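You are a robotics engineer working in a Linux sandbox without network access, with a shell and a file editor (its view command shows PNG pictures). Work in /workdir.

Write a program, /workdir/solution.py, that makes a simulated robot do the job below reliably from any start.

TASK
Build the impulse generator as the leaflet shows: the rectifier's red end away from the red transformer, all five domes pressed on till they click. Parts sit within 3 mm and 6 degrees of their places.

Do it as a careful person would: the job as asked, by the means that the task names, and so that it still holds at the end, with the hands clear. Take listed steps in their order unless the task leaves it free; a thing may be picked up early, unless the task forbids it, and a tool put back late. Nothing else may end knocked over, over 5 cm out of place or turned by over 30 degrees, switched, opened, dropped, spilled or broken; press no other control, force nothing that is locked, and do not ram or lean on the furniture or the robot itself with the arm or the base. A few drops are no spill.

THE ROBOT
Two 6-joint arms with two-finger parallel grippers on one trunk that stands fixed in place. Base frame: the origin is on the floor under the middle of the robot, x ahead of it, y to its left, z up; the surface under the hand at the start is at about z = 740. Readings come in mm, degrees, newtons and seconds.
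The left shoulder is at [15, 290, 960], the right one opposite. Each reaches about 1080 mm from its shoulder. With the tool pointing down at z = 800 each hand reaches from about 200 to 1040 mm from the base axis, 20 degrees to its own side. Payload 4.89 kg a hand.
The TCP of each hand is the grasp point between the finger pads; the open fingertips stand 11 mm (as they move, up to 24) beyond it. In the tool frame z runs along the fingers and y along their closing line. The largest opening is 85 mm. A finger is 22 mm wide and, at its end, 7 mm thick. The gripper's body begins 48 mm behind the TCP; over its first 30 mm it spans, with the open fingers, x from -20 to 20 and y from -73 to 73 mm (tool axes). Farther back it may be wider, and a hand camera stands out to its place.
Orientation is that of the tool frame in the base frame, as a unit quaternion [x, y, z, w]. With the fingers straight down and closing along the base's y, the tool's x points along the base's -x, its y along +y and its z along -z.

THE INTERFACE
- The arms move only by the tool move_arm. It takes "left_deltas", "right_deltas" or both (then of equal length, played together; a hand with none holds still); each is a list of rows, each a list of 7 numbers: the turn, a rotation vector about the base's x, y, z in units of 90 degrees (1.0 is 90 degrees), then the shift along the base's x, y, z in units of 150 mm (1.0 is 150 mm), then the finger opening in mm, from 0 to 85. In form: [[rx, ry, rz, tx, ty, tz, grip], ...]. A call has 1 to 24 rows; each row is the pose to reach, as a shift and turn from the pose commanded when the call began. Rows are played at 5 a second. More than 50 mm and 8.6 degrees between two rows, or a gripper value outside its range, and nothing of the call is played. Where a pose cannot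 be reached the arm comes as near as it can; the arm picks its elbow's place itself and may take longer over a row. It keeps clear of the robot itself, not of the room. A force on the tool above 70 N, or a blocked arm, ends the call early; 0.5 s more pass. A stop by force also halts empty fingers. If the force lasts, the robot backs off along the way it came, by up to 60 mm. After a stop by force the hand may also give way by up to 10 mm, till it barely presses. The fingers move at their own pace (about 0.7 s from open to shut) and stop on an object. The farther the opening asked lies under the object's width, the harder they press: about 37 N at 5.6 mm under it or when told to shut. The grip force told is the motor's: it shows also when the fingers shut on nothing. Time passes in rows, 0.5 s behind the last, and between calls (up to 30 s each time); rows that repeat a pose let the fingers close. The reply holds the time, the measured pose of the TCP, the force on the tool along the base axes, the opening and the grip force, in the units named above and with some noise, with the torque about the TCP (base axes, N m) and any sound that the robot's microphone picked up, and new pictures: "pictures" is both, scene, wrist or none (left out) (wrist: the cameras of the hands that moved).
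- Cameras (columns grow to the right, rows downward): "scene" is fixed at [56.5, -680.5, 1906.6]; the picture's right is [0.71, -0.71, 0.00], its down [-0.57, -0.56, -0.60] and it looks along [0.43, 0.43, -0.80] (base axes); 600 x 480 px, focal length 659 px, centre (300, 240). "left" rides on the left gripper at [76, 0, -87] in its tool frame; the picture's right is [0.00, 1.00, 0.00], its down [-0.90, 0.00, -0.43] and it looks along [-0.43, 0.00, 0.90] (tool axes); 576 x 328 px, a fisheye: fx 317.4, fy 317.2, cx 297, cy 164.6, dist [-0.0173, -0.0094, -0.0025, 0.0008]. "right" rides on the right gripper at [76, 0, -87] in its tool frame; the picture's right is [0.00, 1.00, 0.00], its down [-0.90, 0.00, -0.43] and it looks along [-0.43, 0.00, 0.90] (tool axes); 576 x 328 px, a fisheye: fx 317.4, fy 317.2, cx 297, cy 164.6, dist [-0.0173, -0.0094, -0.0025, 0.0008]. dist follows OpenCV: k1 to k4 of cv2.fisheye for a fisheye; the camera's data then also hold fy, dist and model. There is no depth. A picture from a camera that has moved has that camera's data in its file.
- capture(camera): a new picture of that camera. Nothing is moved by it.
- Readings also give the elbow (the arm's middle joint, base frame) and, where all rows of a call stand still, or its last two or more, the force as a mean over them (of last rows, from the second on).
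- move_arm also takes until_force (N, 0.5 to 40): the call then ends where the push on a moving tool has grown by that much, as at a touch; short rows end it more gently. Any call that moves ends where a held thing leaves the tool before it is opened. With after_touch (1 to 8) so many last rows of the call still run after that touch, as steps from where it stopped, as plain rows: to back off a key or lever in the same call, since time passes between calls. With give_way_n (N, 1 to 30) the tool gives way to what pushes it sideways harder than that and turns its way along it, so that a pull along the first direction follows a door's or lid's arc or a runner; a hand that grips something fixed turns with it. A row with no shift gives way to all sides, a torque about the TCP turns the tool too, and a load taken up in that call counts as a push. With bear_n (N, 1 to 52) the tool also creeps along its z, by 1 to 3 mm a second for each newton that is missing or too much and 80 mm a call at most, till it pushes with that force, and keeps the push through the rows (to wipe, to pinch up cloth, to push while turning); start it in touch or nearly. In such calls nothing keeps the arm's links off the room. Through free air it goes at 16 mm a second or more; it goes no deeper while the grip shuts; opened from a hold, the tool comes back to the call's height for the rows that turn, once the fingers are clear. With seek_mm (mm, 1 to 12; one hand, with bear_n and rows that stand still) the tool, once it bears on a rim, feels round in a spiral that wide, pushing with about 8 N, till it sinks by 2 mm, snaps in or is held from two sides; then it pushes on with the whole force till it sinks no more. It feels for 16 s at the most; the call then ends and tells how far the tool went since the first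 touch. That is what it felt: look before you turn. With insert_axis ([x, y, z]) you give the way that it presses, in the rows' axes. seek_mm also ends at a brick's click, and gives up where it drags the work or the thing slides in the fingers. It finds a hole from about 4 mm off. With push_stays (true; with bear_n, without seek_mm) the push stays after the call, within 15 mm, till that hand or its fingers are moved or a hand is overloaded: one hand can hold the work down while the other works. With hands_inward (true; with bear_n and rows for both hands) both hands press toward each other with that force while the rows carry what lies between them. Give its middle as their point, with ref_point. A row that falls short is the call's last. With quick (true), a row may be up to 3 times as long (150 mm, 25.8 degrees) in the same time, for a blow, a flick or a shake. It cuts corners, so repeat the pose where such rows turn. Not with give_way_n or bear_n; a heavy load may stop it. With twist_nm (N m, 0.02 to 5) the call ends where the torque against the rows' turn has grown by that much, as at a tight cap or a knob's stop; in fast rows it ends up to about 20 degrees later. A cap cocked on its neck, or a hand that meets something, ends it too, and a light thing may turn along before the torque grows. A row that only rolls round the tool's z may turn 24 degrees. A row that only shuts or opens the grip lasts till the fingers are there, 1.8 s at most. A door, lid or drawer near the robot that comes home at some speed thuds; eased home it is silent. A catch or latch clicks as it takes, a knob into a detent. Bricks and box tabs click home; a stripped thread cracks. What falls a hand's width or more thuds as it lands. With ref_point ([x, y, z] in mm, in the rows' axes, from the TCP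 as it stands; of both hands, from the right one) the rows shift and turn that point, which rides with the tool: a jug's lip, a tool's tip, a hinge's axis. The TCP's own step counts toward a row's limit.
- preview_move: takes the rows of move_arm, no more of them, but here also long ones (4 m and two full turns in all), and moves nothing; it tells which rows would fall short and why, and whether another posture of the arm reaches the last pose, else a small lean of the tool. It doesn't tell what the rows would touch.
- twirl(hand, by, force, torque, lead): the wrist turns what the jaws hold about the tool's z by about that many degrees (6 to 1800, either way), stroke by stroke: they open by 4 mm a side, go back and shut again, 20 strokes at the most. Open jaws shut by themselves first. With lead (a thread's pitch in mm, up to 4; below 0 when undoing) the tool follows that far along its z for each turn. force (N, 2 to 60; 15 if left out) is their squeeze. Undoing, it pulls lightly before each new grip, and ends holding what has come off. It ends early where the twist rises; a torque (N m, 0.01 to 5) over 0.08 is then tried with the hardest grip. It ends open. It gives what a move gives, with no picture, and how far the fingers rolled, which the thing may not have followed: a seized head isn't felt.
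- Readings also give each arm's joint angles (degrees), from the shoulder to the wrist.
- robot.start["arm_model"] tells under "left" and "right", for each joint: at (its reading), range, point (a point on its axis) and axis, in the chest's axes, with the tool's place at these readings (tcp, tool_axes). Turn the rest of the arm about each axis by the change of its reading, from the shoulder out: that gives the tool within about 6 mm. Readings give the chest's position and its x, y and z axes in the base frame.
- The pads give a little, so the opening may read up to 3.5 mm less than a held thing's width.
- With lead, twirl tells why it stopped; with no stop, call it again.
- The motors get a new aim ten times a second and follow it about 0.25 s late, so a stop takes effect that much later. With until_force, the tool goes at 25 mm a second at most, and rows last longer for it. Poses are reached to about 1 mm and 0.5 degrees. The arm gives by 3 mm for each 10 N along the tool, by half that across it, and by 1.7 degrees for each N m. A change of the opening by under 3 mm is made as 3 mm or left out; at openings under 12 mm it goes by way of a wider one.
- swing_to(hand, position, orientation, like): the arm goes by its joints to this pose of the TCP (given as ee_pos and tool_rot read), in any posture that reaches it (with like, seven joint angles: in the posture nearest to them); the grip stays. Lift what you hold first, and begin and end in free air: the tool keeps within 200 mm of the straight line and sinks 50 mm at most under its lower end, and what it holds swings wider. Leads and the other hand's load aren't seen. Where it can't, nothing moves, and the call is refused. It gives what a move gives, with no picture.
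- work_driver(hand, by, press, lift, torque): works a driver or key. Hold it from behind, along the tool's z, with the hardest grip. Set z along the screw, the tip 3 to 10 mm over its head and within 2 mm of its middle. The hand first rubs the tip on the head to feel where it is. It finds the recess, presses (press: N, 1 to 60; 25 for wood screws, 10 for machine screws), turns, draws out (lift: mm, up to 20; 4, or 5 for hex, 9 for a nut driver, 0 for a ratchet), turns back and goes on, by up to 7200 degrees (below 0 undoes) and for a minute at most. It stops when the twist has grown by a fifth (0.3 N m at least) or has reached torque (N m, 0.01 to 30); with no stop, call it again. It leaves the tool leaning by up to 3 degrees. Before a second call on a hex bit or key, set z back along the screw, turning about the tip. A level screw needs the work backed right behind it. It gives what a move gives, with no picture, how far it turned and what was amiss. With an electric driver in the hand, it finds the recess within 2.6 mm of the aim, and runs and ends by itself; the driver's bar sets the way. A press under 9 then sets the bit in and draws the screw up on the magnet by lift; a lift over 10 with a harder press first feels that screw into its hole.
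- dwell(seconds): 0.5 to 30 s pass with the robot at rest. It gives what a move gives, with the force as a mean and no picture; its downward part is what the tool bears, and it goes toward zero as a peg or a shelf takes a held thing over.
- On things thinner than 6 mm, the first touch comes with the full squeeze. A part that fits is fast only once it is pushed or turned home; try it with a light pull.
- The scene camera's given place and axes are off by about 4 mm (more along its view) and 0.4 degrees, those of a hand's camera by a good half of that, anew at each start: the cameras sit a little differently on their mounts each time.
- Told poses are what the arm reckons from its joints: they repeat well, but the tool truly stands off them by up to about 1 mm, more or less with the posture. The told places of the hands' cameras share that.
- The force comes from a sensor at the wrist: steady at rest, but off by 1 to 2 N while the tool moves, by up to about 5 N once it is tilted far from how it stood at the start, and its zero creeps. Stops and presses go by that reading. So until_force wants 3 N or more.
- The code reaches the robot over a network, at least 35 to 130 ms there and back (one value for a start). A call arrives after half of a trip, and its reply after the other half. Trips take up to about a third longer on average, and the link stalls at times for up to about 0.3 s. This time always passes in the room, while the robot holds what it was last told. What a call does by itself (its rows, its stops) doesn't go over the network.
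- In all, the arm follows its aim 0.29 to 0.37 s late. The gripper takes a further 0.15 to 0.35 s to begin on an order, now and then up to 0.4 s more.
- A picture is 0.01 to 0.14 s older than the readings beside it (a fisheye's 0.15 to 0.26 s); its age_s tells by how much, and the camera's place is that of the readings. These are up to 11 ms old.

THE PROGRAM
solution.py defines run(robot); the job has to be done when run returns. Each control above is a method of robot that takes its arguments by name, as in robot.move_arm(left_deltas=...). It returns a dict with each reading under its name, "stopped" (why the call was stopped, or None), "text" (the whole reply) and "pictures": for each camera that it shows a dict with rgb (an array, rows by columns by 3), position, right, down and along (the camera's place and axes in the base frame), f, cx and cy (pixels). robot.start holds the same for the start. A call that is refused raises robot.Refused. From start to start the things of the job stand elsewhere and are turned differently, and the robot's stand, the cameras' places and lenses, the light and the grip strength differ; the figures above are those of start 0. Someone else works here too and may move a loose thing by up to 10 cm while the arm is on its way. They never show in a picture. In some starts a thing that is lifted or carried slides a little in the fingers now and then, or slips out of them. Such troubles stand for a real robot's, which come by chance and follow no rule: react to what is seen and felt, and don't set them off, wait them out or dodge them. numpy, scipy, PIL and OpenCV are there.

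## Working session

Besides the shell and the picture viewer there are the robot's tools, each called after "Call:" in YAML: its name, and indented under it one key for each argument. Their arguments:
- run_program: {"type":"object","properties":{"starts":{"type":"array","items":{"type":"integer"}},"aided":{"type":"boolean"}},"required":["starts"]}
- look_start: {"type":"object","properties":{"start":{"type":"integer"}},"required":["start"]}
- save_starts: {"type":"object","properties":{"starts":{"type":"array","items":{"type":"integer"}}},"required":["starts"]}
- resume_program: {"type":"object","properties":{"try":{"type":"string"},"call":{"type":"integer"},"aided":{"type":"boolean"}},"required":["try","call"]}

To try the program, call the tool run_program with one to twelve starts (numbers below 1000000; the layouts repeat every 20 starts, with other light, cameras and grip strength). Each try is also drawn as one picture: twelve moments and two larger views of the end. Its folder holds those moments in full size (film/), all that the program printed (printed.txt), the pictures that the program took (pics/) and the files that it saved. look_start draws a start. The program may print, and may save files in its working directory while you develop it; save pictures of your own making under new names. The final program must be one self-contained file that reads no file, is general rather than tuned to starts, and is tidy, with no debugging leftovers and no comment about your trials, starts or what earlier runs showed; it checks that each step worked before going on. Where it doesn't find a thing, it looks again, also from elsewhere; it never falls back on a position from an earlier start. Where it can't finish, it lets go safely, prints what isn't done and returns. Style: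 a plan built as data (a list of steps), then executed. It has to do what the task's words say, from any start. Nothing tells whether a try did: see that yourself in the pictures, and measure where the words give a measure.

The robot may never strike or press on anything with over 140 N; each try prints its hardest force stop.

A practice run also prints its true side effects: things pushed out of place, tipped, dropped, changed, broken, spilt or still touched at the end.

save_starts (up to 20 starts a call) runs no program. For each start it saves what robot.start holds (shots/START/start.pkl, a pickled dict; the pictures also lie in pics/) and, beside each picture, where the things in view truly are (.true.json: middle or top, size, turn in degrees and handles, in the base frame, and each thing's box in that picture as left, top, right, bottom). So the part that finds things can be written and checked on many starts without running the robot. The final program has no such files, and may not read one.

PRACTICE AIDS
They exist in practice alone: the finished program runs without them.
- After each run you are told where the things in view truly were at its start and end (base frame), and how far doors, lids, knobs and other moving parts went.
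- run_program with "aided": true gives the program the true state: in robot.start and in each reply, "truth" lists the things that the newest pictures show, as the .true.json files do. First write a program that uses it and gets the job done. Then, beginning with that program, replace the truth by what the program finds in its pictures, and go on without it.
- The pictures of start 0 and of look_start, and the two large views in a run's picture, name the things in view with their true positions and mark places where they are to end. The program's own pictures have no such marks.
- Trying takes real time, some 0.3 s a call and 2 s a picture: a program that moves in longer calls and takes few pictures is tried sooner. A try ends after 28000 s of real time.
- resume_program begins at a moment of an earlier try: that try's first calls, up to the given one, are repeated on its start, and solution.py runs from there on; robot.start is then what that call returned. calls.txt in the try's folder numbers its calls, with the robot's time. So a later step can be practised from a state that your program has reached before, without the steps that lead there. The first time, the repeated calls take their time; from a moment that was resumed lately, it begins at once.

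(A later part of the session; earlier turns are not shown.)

View /workdir/pics/m.png

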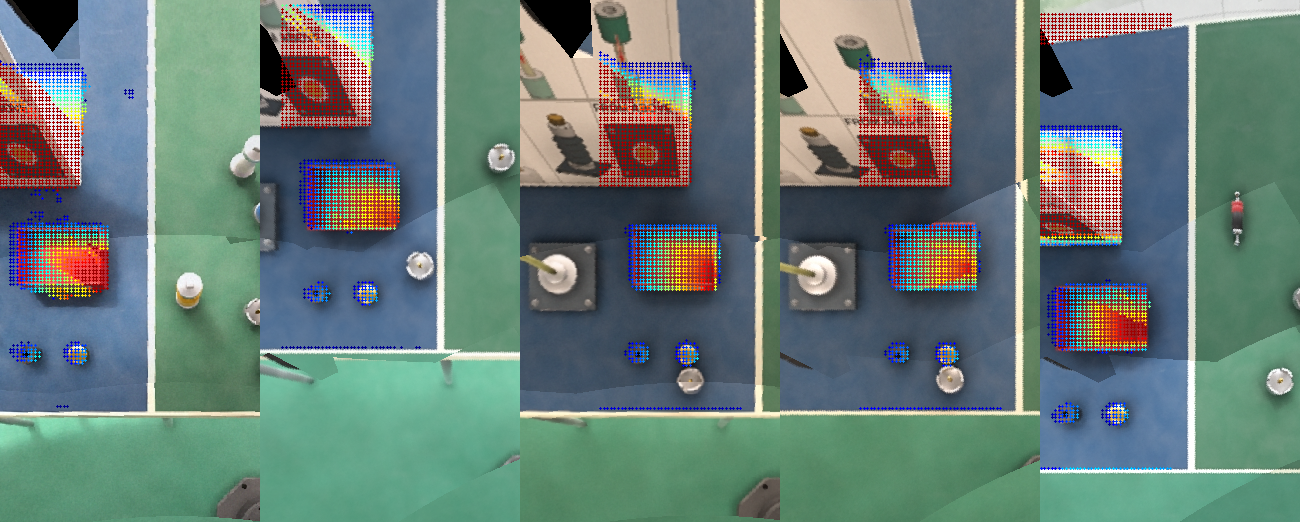

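```bash
cd /workdir && ls && ls src dev && wc -l src/*.py && cat dev/mk.sh
```

```text
all_true.txt
dev
pics
runs
shots
solution.py
src
start0
tools_m.py
dev:
bench0.pkl
bench1.pkl
bench10.pkl
bench11.pkl
bench12.pkl
bench13.pkl
bench14.pkl
bench15.pkl
bench16.pkl
bench17.pkl
bench18.pkl
bench19.pkl
bench2.pkl
bench3.pkl
bench4.pkl
bench5.pkl
bench6.pkl
bench7.pkl
bench8.pkl
bench9.pkl
c1.py
calib.pkl
cam.py
collect.py
common.py
debug.py
e1.py
e2.py
e3.py
ev.sh
found0.pkl
found1.pkl
found10.pkl
found11.pkl
found12.pkl
found13.pkl
found14.pkl
found15.pkl
found16.pkl
found17.pkl
found18.pkl
found19.pkl
found2.pkl
found3.pkl
found4.pkl
found5.pkl
found6.pkl
found7.pkl
found8.pkl
found9.pkl
fs.py
lb.py
m1.py
m2.py
m3.py
m4.npy
m4.py
meas.py
mk.sh
mont.py
ov.py
par.sh
pv.py
rl.py
sol.py
src_011
src_015
src_mid
t_112.py
t_base.py
t_base2.py
t_cal.py
t_close.py
t_dh.py
t_fall.py
t_find.py
t_free.py
t_grip.py
t_hold.py
t_lay.py
t_low.py
t_new.py
t_new2.py
t_plan.py
t_plan2.py
t_plate.py
t_slide.py
t_spark.py
t_stats.py
t_stick.py
t_stick2.py
t_stock.py
t_stuck.py
t_stuck2.py
t_stuck3.py
t_take.py
t_take2.py
t_yaw.py
tf.sh
topv.py
v1.py
v10.py
v11.py
v12.py
v13.py
v14.py
v15.py
v2.py
v3.py
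v4.py
v5.py
v6.py
v7.py
v8.py
v9.py
xlib.py

src:
00_base.py
10_picture.py
20_shapes.py
30_fit.py
40_find.py
50_hand.py
60_plan.py
70_bench.py
80_job.py
  171 src/00_base.py
  109 src/10_picture.py
  317 src/20_shapes.py
  130 src/30_fit.py
  378 src/40_find.py
  133 src/50_hand.py
  187 src/60_plan.py
  125 src/70_bench.py
  496 src/80_job.py
 2046 total
#!/bin/bash
cd /workdir; cat src/*.py > solution.py; [ "$1" = final ] || cat dev/debug.py >> solution.py
python -c "import ast;ast.parse(open('solution.py').read())" && python -m pyflakes solution.py 2>/dev/null | grep -v "redefinition of unused '_'"; true
```

```bash
cd /workdir && cat src/00_base.py src/10_picture.py src/20_shapes.py
```

```text
"""Build the impulse generator: columns, cups, sticks and domes, in the leaflet's order.

Lengths are in mm, angles in degrees, forces in N. A pose is a 4 x 4 matrix.
"""
import itertools
import math
from collections import Counter
from contextlib import suppress
from dataclasses import dataclass
from functools import cached_property

import cv2
import numpy as np
from scipy.ndimage import binary_erosion
from scipy.spatial import cKDTree
from scipy.spatial.transform import Rotation

# ------------------------------------------------------------------ geometry

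X, Y, Z = np.eye(3)


def shift(vector):
    pose = np.eye(4)
    pose[:3, 3] = vector
    return pose


def turn(vector):
    """The pose turned by this rotation vector."""
    pose = np.eye(4)
    pose[:3, :3] = cv2.Rodrigues(np.radians(np.asarray(vector, float)))[0]
    return pose


def turned_about(place, yaw):
    """The motion that turns about the upright line through this place."""
    return shift(place) @ turn(Z * yaw) @ shift(-place)


def rotation_vector(pose):
    return Rotation.from_matrix(pose[:3, :3]).as_rotvec(degrees=True)


def nudge(six):
    """The pose for three shifts and three turns."""
    return shift(six[:3]) @ turn(six[3:6])


def inverse(pose):
    return np.linalg.inv(pose)


def angle_between(first, second):
    return length(rotation_vector(first @ inverse(second)))


def apply(pose, points):
    return np.asarray(points) @ pose[:3, :3].T + pose[:3, 3]


def place_of(pose):
    return pose[:3, 3]


def at_height(pose, height):
    return shift(Z * (height - pose[2, 3])) @ pose


def heading(vector):
    return math.degrees(math.atan2(vector[1], vector[0]))


def length(vectors):
    return np.sqrt(np.square(vectors).sum(-1))


def unit(vectors):
    return vectors / (length(vectors)[..., None] + 1e-12)


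def cross(a, b):
    """Of two single vectors; numpy's own is slow for these."""
    return np.array([a[1] * b[2] - a[2] * b[1], a[2] * b[0] - a[0] * b[2], a[0] * b[1] - a[1] * b[0]])


def wrap(angle, period=360):
    return (angle + period / 2) % period - period / 2


def swing(start, end):
    """The rotation vector of the least turn from one unit vector to another."""
    axis = cross(start, end)
    axis = axis if axis.any() else 1e-9 * X
    return unit(axis) * math.degrees(math.atan2(length(axis), start @ end))


def tool_pose(place, yaw=0.0, lean=0.0, roll=0.0):
    """Fingers down, turned by yaw; lean swings them away from the camera, roll sideways."""
    return shift(place) @ turn(Z * yaw) @ turn(Y * (180 - lean)) @ turn(X * roll)


def yaw_and_swing(tool):
    """Splits a tool's orientation into a yaw and a swing away from straight down."""
    off = swing(-Z, tool[:3, 2])
    return heading(-(turn(-off) @ tool)[:3, 0]), off


def between(start, end, share):
    """A tool pose on the way between two; the yaw never goes round the back."""
    (yaw0, off0), (yaw1, off1) = yaw_and_swing(start), yaw_and_swing(end)
    place = place_of(start) + share * (place_of(end) - place_of(start))
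    off = off0 + share * (off1 - off0)
    return shift(place) @ turn(off) @ tool_pose((0, 0, 0), yaw0 + share * (yaw1 - yaw0))


def fingertip(opening):
    """How far the fingertips stand beyond the TCP."""
    return float(np.interp(opening, (18, 30, 42, 60, 85), (24, 23.3, 22.1, 18.8, 10.6)))


def finger_boxes(opening, closed=None):
    """The fingers and their links as boxes (low corner, high corner) in the tool frame.

    With closed, the boxes hold all that the fingers sweep between the two openings.
    """
    closed = opening if closed is None else closed
    inner, outer, tip = closed / 2, opening / 2, fingertip(closed)
    one_side = [((-11, inner, tip - 32), (11, outer + 7.5, tip)),
                ((-14, inner, tip - 44), (14, outer + 18, tip - 32)),
                ((-20, inner, -50), (20, outer + 32, tip - 44)),
                ((-20, 0, -95), (20, max(62, outer + 32), -43))]
    boxes = np.array(one_side, float)
    mirrored = boxes.copy()
    mirrored[:, :, 1] = -boxes[:, ::-1, 1]
    return np.concatenate([boxes, mirrored])


def block(low, high, spacing):
    """Points that fill a box, its faces included."""
    steps = [np.linspace(a, b, math.ceil((b - a) / spacing) + 1) for a, b in zip(low, high)]
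    return np.array(list(itertools.product(*steps)))


BODY_BOXES = np.array([((-32, -42, -100), (32, 42, -60)), ((-60, -44, -200), (44, 44, -90)),
                       ((44, -24, -125), (105, 24, -66))], float)


class Gripper:
    """A gripper as it stands, which hides things and is in the way."""
    name = 'gripper'

    def __init__(self, tool, opening):
        self.tool, self.boxes = tool, finger_boxes(opening)

    @cached_property
    def hull(self):
        return apply(self.tool, np.vstack([block(*box, 4) for box in self.boxes]
                                          + [block(*box, 10) for box in BODY_BOXES]))

    def hides(self, points, eye):
        to_tool = inverse(self.tool)
        eye = apply(to_tool, eye)
        rays, hidden = apply(to_tool, points) - eye + 1e-9, np.zeros(len(points), bool)
        for low, high in self.boxes:
            first, second = (low - 0.7 - eye) / rays, (high + 0.7 - eye) / rays
            enter, leave = np.minimum(first, second).max(1), np.maximum(first, second).min(1)
            hidden |= enter < np.minimum(leave, 1)
        return hidden



# ------------------------------------------------------------------ pictures

TABLE_TINT = np.exp([-0.40, 0.0, -0.18])    # the table's red, green and blue in white light
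PAINTS = {                                  # ranges of hue, saturation and value
    'table': ((125, 175), (0.19, 0.55), (12, 300)),
    'grey': ((0, 360), (-1, 0.17), (45, 300)),
    'black': ((0, 360), (-1, 0.2), (-9, 105)),
    'yellow': ((35, 64), (0.45, 2), (45, 300)),
    'brass': ((30, 62), (0.19, 0.68), (45, 300)),
    'pale brass': ((22, 64), (0.12, 0.6), (60, 300)),
    'glass': ((0, 360), (-1, 0.24), (55, 300)),
    'blue': ((195, 240), (0.35, 2), (25, 300)),
    'red': ((-20, 9), (0.4, 2), (35, 300)),
    'brown': ((-25, 20), (0.13, 0.75), (15, 190)),
    'orange': ((10, 27), (0.45, 2), (60, 300)),
    'green': ((120, 143), (0.38, 2), (35, 300)),
    'wood': ((20, 42), (0.33, 0.75), (35, 300)),
}


class Camera:
    """What is learnt about a hand's camera: its mount's error and its colour cast."""

    def __init__(self):
        self.mount = np.zeros(6)
        self.gains = np.ones(3, np.float32)

    def balance(self, pictures):
        pixels = np.concatenate([p.smooth[::3, ::3].reshape(-1, 3) for p in pictures]) + 4
        tint = pixels / pixels[:, 1:2]
        table = ((tint[:, 0] > 0.55) & (tint[:, 0] < 0.83) & (tint[:, 2] > 0.68)
                 & (tint[:, 2] < 0.95) & (pixels[:, 1] > 40) & (pixels[:, 1] < 170))
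        if table.any():
            self.gains = (TABLE_TINT / np.median(tint[table], axis=0)).astype(np.float32)


class Picture:
    """A fisheye picture from a hand, with the tool's pose and opening at that time."""

    def __init__(self, data, camera, tool, opening):
        self.data, self.camera, self.tool, self.opening = data, camera, tool, opening
        self.paints = {}
        self.smooth = cv2.GaussianBlur(data['rgb'].astype(np.float32), (0, 0), 0.7)
        left, _, right = np.linalg.svd(np.array([data['right'], data['down'], data['along']]).T)
        self.told = shift(data['position'])
        self.told[:3, :3] = left @ right

    @property
    def pose(self):
        return self.told @ nudge(self.camera.mount)

    def project(self, points):
        data = self.data
        x, y, z = np.moveaxis(apply(inverse(self.pose), points), -1, 0)
        radius = np.hypot(x, y) + 1e-9
        angle = np.arctan2(radius, z)
        scale = angle * np.polyval([*data['dist'][::-1], 1], angle * angle) / radius
        return np.stack([data['cx'] + data['f'] * scale * x,
                         data['cy'] + data['fy'] * scale * y], -1)

    def shows(self, points, pixels=None):
        """Which points lie inside the picture and not behind the fingers."""
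        pixels = self.project(points) if pixels is None else pixels
        inside = ((pixels > 4) & (pixels < np.array(self.smooth.shape[1::-1]) - 5)).all(-1)
        gripper = Gripper(self.tool, self.opening)
        inside[inside] = ~gripper.hides(points[inside], place_of(self.pose))
        return inside

    def colours(self, pixels):
        return sample(self.smooth, pixels) * self.camera.gains

    @cached_property
    def grain(self):
        """At each pixel, the edge's direction (its angle doubled), whatever its contrast."""
        dx, dy = (cv2.Sobel(self.smooth, -1, k, 1 - k, scale=1 / 8) for k in (1, 0))
        xx, xy, yy = (dx * dx).sum(2), (dx * dy).sum(2), (dy * dy).sum(2)
        return np.dstack([xx - yy, 2 * xy]) / (xx + yy + 6.0 ** 2)[..., None]

    def covered(self, things):
        """Which pixels these things take up."""
        mask = np.zeros(self.smooth.shape[:2], np.uint8)
        for thing in things:
            cv2.fillConvexPoly(mask, cv2.convexHull(np.int32(self.project(thing.hull))), 1)
        return mask > 0

    def paint(self, name):
        """For each pixel, how well it fits this paint (0 to 255); 'edges' counts as one."""
        if name == 'edges':
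            return (255 * length(self.grain)).astype(np.uint8)
        if name not in self.paints:
            hue, saturation, value = cv2.split(
                cv2.cvtColor(self.smooth * self.camera.gains + 4, cv2.COLOR_RGB2HSV))
            (hue_from, hue_to), (pale, deep), (dark, bright) = PAINTS[name]
            middle, half = (hue_from + hue_to) / 2, (hue_to - hue_from) / 2
            glare = np.clip((self.smooth.max(-1) - 238) / 12, 0, 1)     # it pales and shifts a hue
            inside = [(half + 12 * glare - np.abs(wrap(hue - middle))) / 6 + (half == 180),
                      (saturation - pale * (1 - 0.4 * glare)) / 0.07, (deep - saturation) / 0.07,
                      (value - dark) / 16, (bright - value) / 16]
            self.paints[name] = (255 * np.clip(np.min(inside, axis=0) + 0.5, 0, 1)).astype(np.uint8)
        return self.paints[name]


def sample(image, pixels):
    """The image's values at these places, between its pixels too."""
    grid = pixels.reshape(-1, pixels.shape[-2], 2).astype(np.float32)
    values = cv2.remap(image, grid, None, cv2.INTER_LINEAR, borderMode=cv2.BORDER_REPLICATE)
    return values.reshape(pixels.shape[:-1] + image.shape[2:])

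# ------------------------------------------------------------------ the kit

def ring(radius, height, spacing=1.6):
    """Points on a circle about the z axis, each with its direction, as rows of six."""
    count = 4 * math.ceil(math.pi * radius / spacing / 2)
    angles = (np.arange(count) + 0.5) * 2 * math.pi / count
    cos, sin = np.cos(angles), np.sin(angles)
    return np.column_stack([radius * cos, radius * sin, height + 0 * cos, -sin, cos, 0 * cos])


def line(start, end, spacing=1.6, margin=0.0):
    start, end = np.array(start, float), np.array(end, float)
    way, span = unit(end - start), length(end - start) - 2 * margin
    count = math.ceil(span / spacing)
    steps = margin + (np.arange(count) + 0.5) * span / count
    return np.column_stack([start + steps[:, None] * way, np.tile(way, (count, 1))])


def frame_of(half_x, half_y, height, spacing):
    corners = [(half_x * a, half_y * b, height) for a, b in ((1, 1), (-1, 1), (-1, -1), (1, -1))]
    return np.vstack([line(corners[k - 1], corners[k], spacing, 4) for k in range(4)])


def moved(curve, pose):
    return np.column_stack([apply(pose, curve[:, :3]), curve[:, 3:] @ pose[:3, :3].T])


def fourfold(*curves):
    return np.vstack([moved(curve, turn(Z * 90 * k)) for curve in curves for k in range(4)])


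def square_hole(half):
    return fourfold(line((half, -half, 0), (half, half, 0), 1.0, 0.7))


def arc(radius, middle, half_height, angles, paint):
    return [(radius * math.cos(math.radians(a)), middle + half_height * math.sin(math.radians(a)),
             paint) for a in angles]


class Shape:
    """A turned part. Its outline runs from the foot's middle to the top's as (r, z, paint).

    It may have a square stud (half width, foot, top), four slots (half width, floor, rim,
    inner radius), another shape that shows through it, and curves on its sole.
    """

    def __init__(self, outline, creases, square=None, slots=None, inside=None, sole=()):
        self.outline = np.array([point[:2] for point in outline], float)
        self.square, self.slots, self.inside, self.sole = square, slots, inside, sole
        self.radius = self.outline[:, 0].max()
        self.foot, self.top = self.outline[:, 1].min(), self.outline[:, 1].max()
        curves = [np.zeros((0, 6))] + [ring(*crease) for crease in creases]
        if square:
            half, foot, self.top = square
            curves.append(fourfold(line((half, -half, self.top), (half, half, self.top), 0.6, 0.7),
                                   line((half, -half, foot), (half, half, foot), 0.6, 0.7),
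                                   line((half, half, foot), (half, half, self.top), 0.6, 0.7)))
        if slots:
            half, floor, rim, inner = slots
            near, far = (math.sqrt(r * r - half * half) for r in (inner, self.radius))
            curves = [curve[~self.in_slot(curve[:, :3], 0.5)] for curve in curves]
            for side in (-half, half):
                curves.append(fourfold(line((near, side, rim), (far, side, rim), 0.4, 0.5),
                                       line((near, side, floor), (near, side, rim), 1.2, 1),
                                       line((far, side, floor), (far, side, rim), 1.2, 1)))
        self.creases = np.vstack(curves)
        self.middle = Z * (self.foot + self.top) / 2
        section = np.zeros((int(4 * (self.top - self.foot)) + 9, int(4 * self.radius) + 9), np.uint8)
        cv2.fillPoly(section, [np.rint(4 * (self.outline - (0, self.foot - 1))).astype(int)], 1)
        self.section = cv2.erode(section, np.ones((5, 5), np.uint8))
        pieces = [(line((*start[:2], 0), (*end[:2], 0)), end[2])
                  for start, end in zip(outline, outline[1:])]
        self.rims = np.vstack([piece[:, [0, 1, 4, 3]] * (1, 1, 1, -1) for piece, _ in pieces])
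        self.rim_paints = [paint for piece, paint in pieces for _ in piece]
        self.paints = sorted({'grey' if paint == 'metal' else paint for paint in self.rim_paints
                              if paint} | set(inside.paints if inside else ()))

    def in_slot(self, points, margin=0.0):
        half, floor, _, inner = self.slots
        across = np.abs(points[..., :2])
        return ((across.min(-1) < half + margin) & (across.max(-1) > inner / 2)
                & (points[..., 2] > floor - margin))

    def contains(self, points):
        rows = np.clip(np.rint(4 * (points[..., 2] - self.foot + 1)), 0, len(self.section) - 1)
        columns = np.minimum(np.rint(4 * length(points[..., :2])), self.section.shape[1] - 1)
        solid = self.section[rows.astype(int), columns.astype(int)] > 0
        if self.slots:
            solid &= ~self.in_slot(points, 0.4)
        if self.square:
            half, foot, top = self.square
            solid |= ((np.abs(points[..., :2]).max(-1) < half - 0.3)
                      & (points[..., 2] > foot - 1) & (points[..., 2] < top - 0.3))
        return solid

    def unhidden(self, points, eye):
        """Which of the shape's own points the eye sees."""
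        steps = np.geomspace(1, 90, 36)[:, None, None]
        return ~self.contains(points + steps * unit(eye - points)).any(0)

    def hides(self, points, eye):
        """Which points lie behind the cylinder round the shape."""
        rays = eye - points + 1e-6
        ends = (np.array([[self.foot], [self.outline[:, 1].max()]]) - points[:, 2]) / rays[:, 2]
        enter, leave = np.maximum(ends.min(0), 0), np.minimum(ends.max(0), 1)
        share = np.clip(-(points * rays)[:, :2].sum(1) / length(rays[:, :2]) ** 2, enter, leave)
        return (enter < leave) & (length((points + share[:, None] * rays)[:, :2]) < self.radius + 1)

    def edges(self, eye):
        """The creases and the contour as seen from the eye, all in the part's own frame."""
        r, z, out, up = self.rims[self.rims[:, 2] > 0.1].T
        cos = (r - up * (eye[2] - z) / out) / (length(eye[:2]) + 1e-6)
        r, z, out, up, cos = (v[np.abs(cos) < 1] for v in (r, z, out, up, cos))
        curves = [self.creases, *(self.sole if unit(eye)[2] < 0.3 else ())]
        for sign in (-1, 1):
            angle = math.atan2(eye[1], eye[0]) + sign * np.arccos(cos)
            points = np.column_stack([r * np.cos(angle), r * np.sin(angle), z])
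            normals = np.column_stack([out * np.cos(angle), out * np.sin(angle), up])
            contour = np.column_stack([points, unit(np.cross(normals, eye - points))])
            curves.append(contour[~self.in_slot(points)] if self.slots else contour)
        curves = np.vstack(curves)
        curves = curves[self.unhidden(curves[:, :3], eye)]
        return np.vstack([curves, self.inside.edges(eye)]) if self.inside else curves

    @cached_property
    def skin(self):
        """Points on the surface, their normals and their paints."""
        points, normals, paints = [], [], []
        for (r, z, out, up), paint in zip(self.rims[::2], self.rim_paints[::2]):
            around = ring(max(r, 0.1), z, 3.5)[:, :3]
            if self.slots:
                around = around[~self.in_slot(around)]
            points.append(around)
            normals.append(out * unit(around * (1, 1, 0)) + up * Z)
            paints += [paint] * len(around)
        return np.vstack(points), np.vstack(normals), np.array(paints)

    @cached_property
    def hull(self):
        return np.vstack([self.skin[0], self.creases[::2, :3]])

    def patches(self, eye, up):
        """The painted surface points that face the eye, and their paints.

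        Metal looks grey where it faces up; elsewhere it mirrors the table.
        """
        points, normals, paints = self.skin
        paints = np.where(paints == 'metal', np.where(normals @ up > 0.6, 'grey', ''), paints)
        facing = ((normals * unit(eye - points)).sum(1) > 0.45) & (paints != '')
        facing[facing] = self.unhidden(points[facing], eye)
        both = [(points[facing], paints[facing])]
        if self.inside:
            both.append(self.inside.patches(eye, up))
        return tuple(np.concatenate(lists) for lists in zip(*both))


class DomeShape(Shape):
    """A smooth cap on a short cylinder: its contour is that of an ellipsoid."""

    def __init__(self, radius=21, skirt=9, top=24):
        self.axes, self.centre = np.array([radius, radius, top - skirt], float), skirt * Z
        super().__init__([(0, 0, ''), (radius, 0, 'metal')]
                         + arc(radius, skirt, top - skirt, range(0, 91, 15), 'metal'),
                         [(radius, 0)], sole=[ring(3.6, 0, 0.8)])

    def edges(self, eye):
        toward = (eye - self.centre) / self.axes
        near = 1 / length(toward)
        contour = moved(ring(math.sqrt(1 - near * near), near, 0.06), turn(swing(Z, unit(toward))))
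        contour = contour * np.tile(self.axes, 2) + np.r_[self.centre, 0, 0, 0]
        contour[:, 3:] = unit(contour[:, 3:])
        rest = super().edges(eye)
        contour = contour[contour[:, 2] > self.centre[2]]
        return np.vstack([contour[self.unhidden(contour[:, :3], eye)],
                          rest[rest[:, 2] < self.centre[2]]])


class Board:
    """A flat-sided thing: a rim that shows on the sides away from the eye, marks and a hull."""

    def __init__(self, rim, marks, hull):
        self.rim, self.marks, self.hull = rim, np.vstack([np.zeros((0, 6)), *marks]), hull

    def edges(self, eye):
        outward = np.cross(self.rim[:, 3:], Z)
        return np.vstack([self.marks, self.rim[((eye - self.rim[:, :3]) * outward).sum(1) < 0]])

    def hides(self, points, eye):
        return np.zeros(len(points), bool)


def column_shape(paint, radius):
    outline = [(0, 0, ''), (20, 0, 'metal'), (20, 18, 'metal'), (radius, 18, ''),
               (radius, 76, paint), (17, 76, ''), (17.1, 84, 'metal'), (0, 84, 'metal')]
    return Shape(outline, [(20, 0), (20.2, 18), (17, 76), (17.1, 84)], square=(4.9, 84, 94),
                 sole=[square_hole(7.5)])


def stick_shape(*bands, inside=None):
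    """A stick along z; the bands give the paint up to each height of its barrel."""
    ball = arc(4.25, 41.4, 4.25, range(-50, 91, 20), 'grey')
    tail = [(r, -z, paint) for r, z, paint in ball[::-1]]
    barrel = [(9, z, paint) for z, paint in bands]
    outline = tail + [(2.6, -27.1, ''), (8.4, -27.1, '')] + barrel + [(2.6, 27.1, '')] + ball
    return Shape(outline, [(8.4, -27.1)] + [(9, z) for z, _ in bands], inside=inside)


# The plate's frame lies in the middle of its top face.
PLATE_HALF, PLATE_THICK = (95, 150), 14
POSTS = {'red': (50, 105), 'brown': (50, 0), 'blue': (50, -105),
         'white': (-55, -105), 'yellow': (-55, 0)}
TRACKS = [('red', 'brown'), ('brown', 'blue'), ('blue', 'white'), ('white', 'yellow')]


def post(colour, height=0.0):
    return np.array([*POSTS[colour], height], float)


def plate_shape():
    marks = [moved(ring(33, 0.3, 2.5), shift(post(colour))) for colour in list(POSTS)[1:]]
    for first, second in TRACKS:
        side = 4.5 * np.cross(Z, unit(post(second) - post(first)))
        marks += [line(post(first, 0.2) + sign * side, post(second, 0.2) + sign * side, 2.5, 36)
                  for sign in (-1, 1)]
    x, y = PLATE_HALF
    return Board(frame_of(x, y, 0, 6), marks, block((-x, -y, 0), (x, y, 0), 4))


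def rack_shape():
    rails = [block((-95, side - 3.5, 12), (95, side + 3.5, 28), 4) for side in (-35, 35)]
    return Board(frame_of(95, 55, 8, 4), [], np.vstack([block((-95, -55, 8), (95, 55, 8), 4), *rails]))


def leaflet_shape(half=210, run=143, rise=265):
    """A tent; its frame lies in the middle of the front foot. The hull has a margin."""
    corners = [(0, -half, 0), (0, half, 0), (run, half, rise), (run, -half, rise)]
    shares = np.linspace(0, 1, 34)
    face = [block((run * s - 10, -half - 30, rise * s), (run * s - 10, half + 30, rise * s), 9)
            for s in shares]
    sides = [block((run * s, y, rise * s), (run * (2 - s), y, rise * s), 9)
             for s in shares for y in (-half - 30, half + 30)]
    return Board(np.zeros((0, 6)), [line(corners[k - 1], corners[k], 5, 4) for k in range(4)],
                 np.vstack(face + sides))


SPARK_BALLS = Shape([point for middle in (-8, 8)
                     for point in arc(5.3, middle, 5.3, range(-90, 91, 30), 'pale brass')], [])
SHAPES = {
    'plate': plate_shape(),
    'rack': rack_shape(),
    'leaflet': leaflet_shape(),
    'socket': Shape([(0, 0, ''), (24, 0, ''), (24, 6, ''), (0, 6, 'grey')],
                    [(33, 0.3), (24, 6)], square=(6.7, 6, 20.5)),
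    'transformer': Shape([(0, 0, ''), (32, 0, ''), (32, 4, ''), (30, 4, ''), (30, 42, 'red'),
                          (25, 48, 'red'), (15, 48, 'red'), (15, 82, ''), (17, 82, ''),
                          (17.1, 90, ''), (0, 90, 'grey')],
                         [(17, 82), (17.1, 90)], square=(4.9, 90, 100)),
    'support insulator': column_shape('brown', 18),
    'blue capacitor': column_shape('blue', 18),
    'tail resistor': column_shape('grey', 13),
    'yellow capacitor': column_shape('yellow', 18),
    'connecting cup': Shape([(0, 0, ''), (21, 0, 'metal'), (21.1, 26, 'metal'), (17.8, 26, 'metal'),
                             (17.8, 13, ''), (2.9, 13, 'metal'), (2.9, 32.5, 'brass'),
                             (1.8, 34, 'brass'), (0, 34, 'brass')],
                            [(21.2, 26), (17.8, 26)], slots=(4.6, 13, 26, 17.8),
                            sole=[ring(21, 0), square_hole(5.7)]),
    'rectifier stick': stick_shape((-21, 'grey'), (10, 'black'), (27.3, 'red')),
    'green resistor': stick_shape((-21, 'grey'), (21, 'green'), (27.1, 'grey')),
    'spark gap tube': stick_shape((-21, 'grey'), (21, 'glass'), (27.1, 'grey'), inside=SPARK_BALLS),
    'orange resistor': stick_shape((-21, 'grey'), (21, 'orange'), (27.1, 'grey')),
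    'corona dome': DomeShape(),
}
COLUMNS = ('yellow capacitor', 'blue capacitor', 'support insulator', 'tail resistor')
STICKS = ('rectifier stick', 'green resistor', 'orange resistor', 'spark gap tube')
CUP, DOME = 'connecting cup', 'corona dome'
WIDTHS = {**dict.fromkeys(COLUMNS, 36.0), 'tail resistor': 34.0, CUP: 42.0, DOME: 42.0,
          **dict.fromkeys(STICKS, 18.0)}


@dataclass(eq=False)
class Thing:
    name: str
    pose: np.ndarray

    @property
    def shape(self):
        return SHAPES[self.name]

    @property
    def middle(self):
        return apply(self.pose, self.shape.middle)

    @property
    def hull(self):
        return apply(self.pose, self.shape.hull)

    @property
    def fallen(self):
        """Whether a round part stands anything but level."""
        return self.name not in STICKS and self.pose[2, 2] < 0.9999

    @property
    def toppled(self):
        """Whether it has fallen so far that one hand can't set it upright."""
        return self.fallen and self.pose[2, 2] < 0.7

    @property
    def width(self):
        """Its width where it is gripped; a toppled column is taken by its foot."""
        return 40.0 if self.name in COLUMNS and self.toppled else WIDTHS[self.name]

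    def hides(self, points, eye):
        to_own = inverse(self.pose)
        return self.shape.hides(apply(to_own, points), apply(to_own, eye))
```

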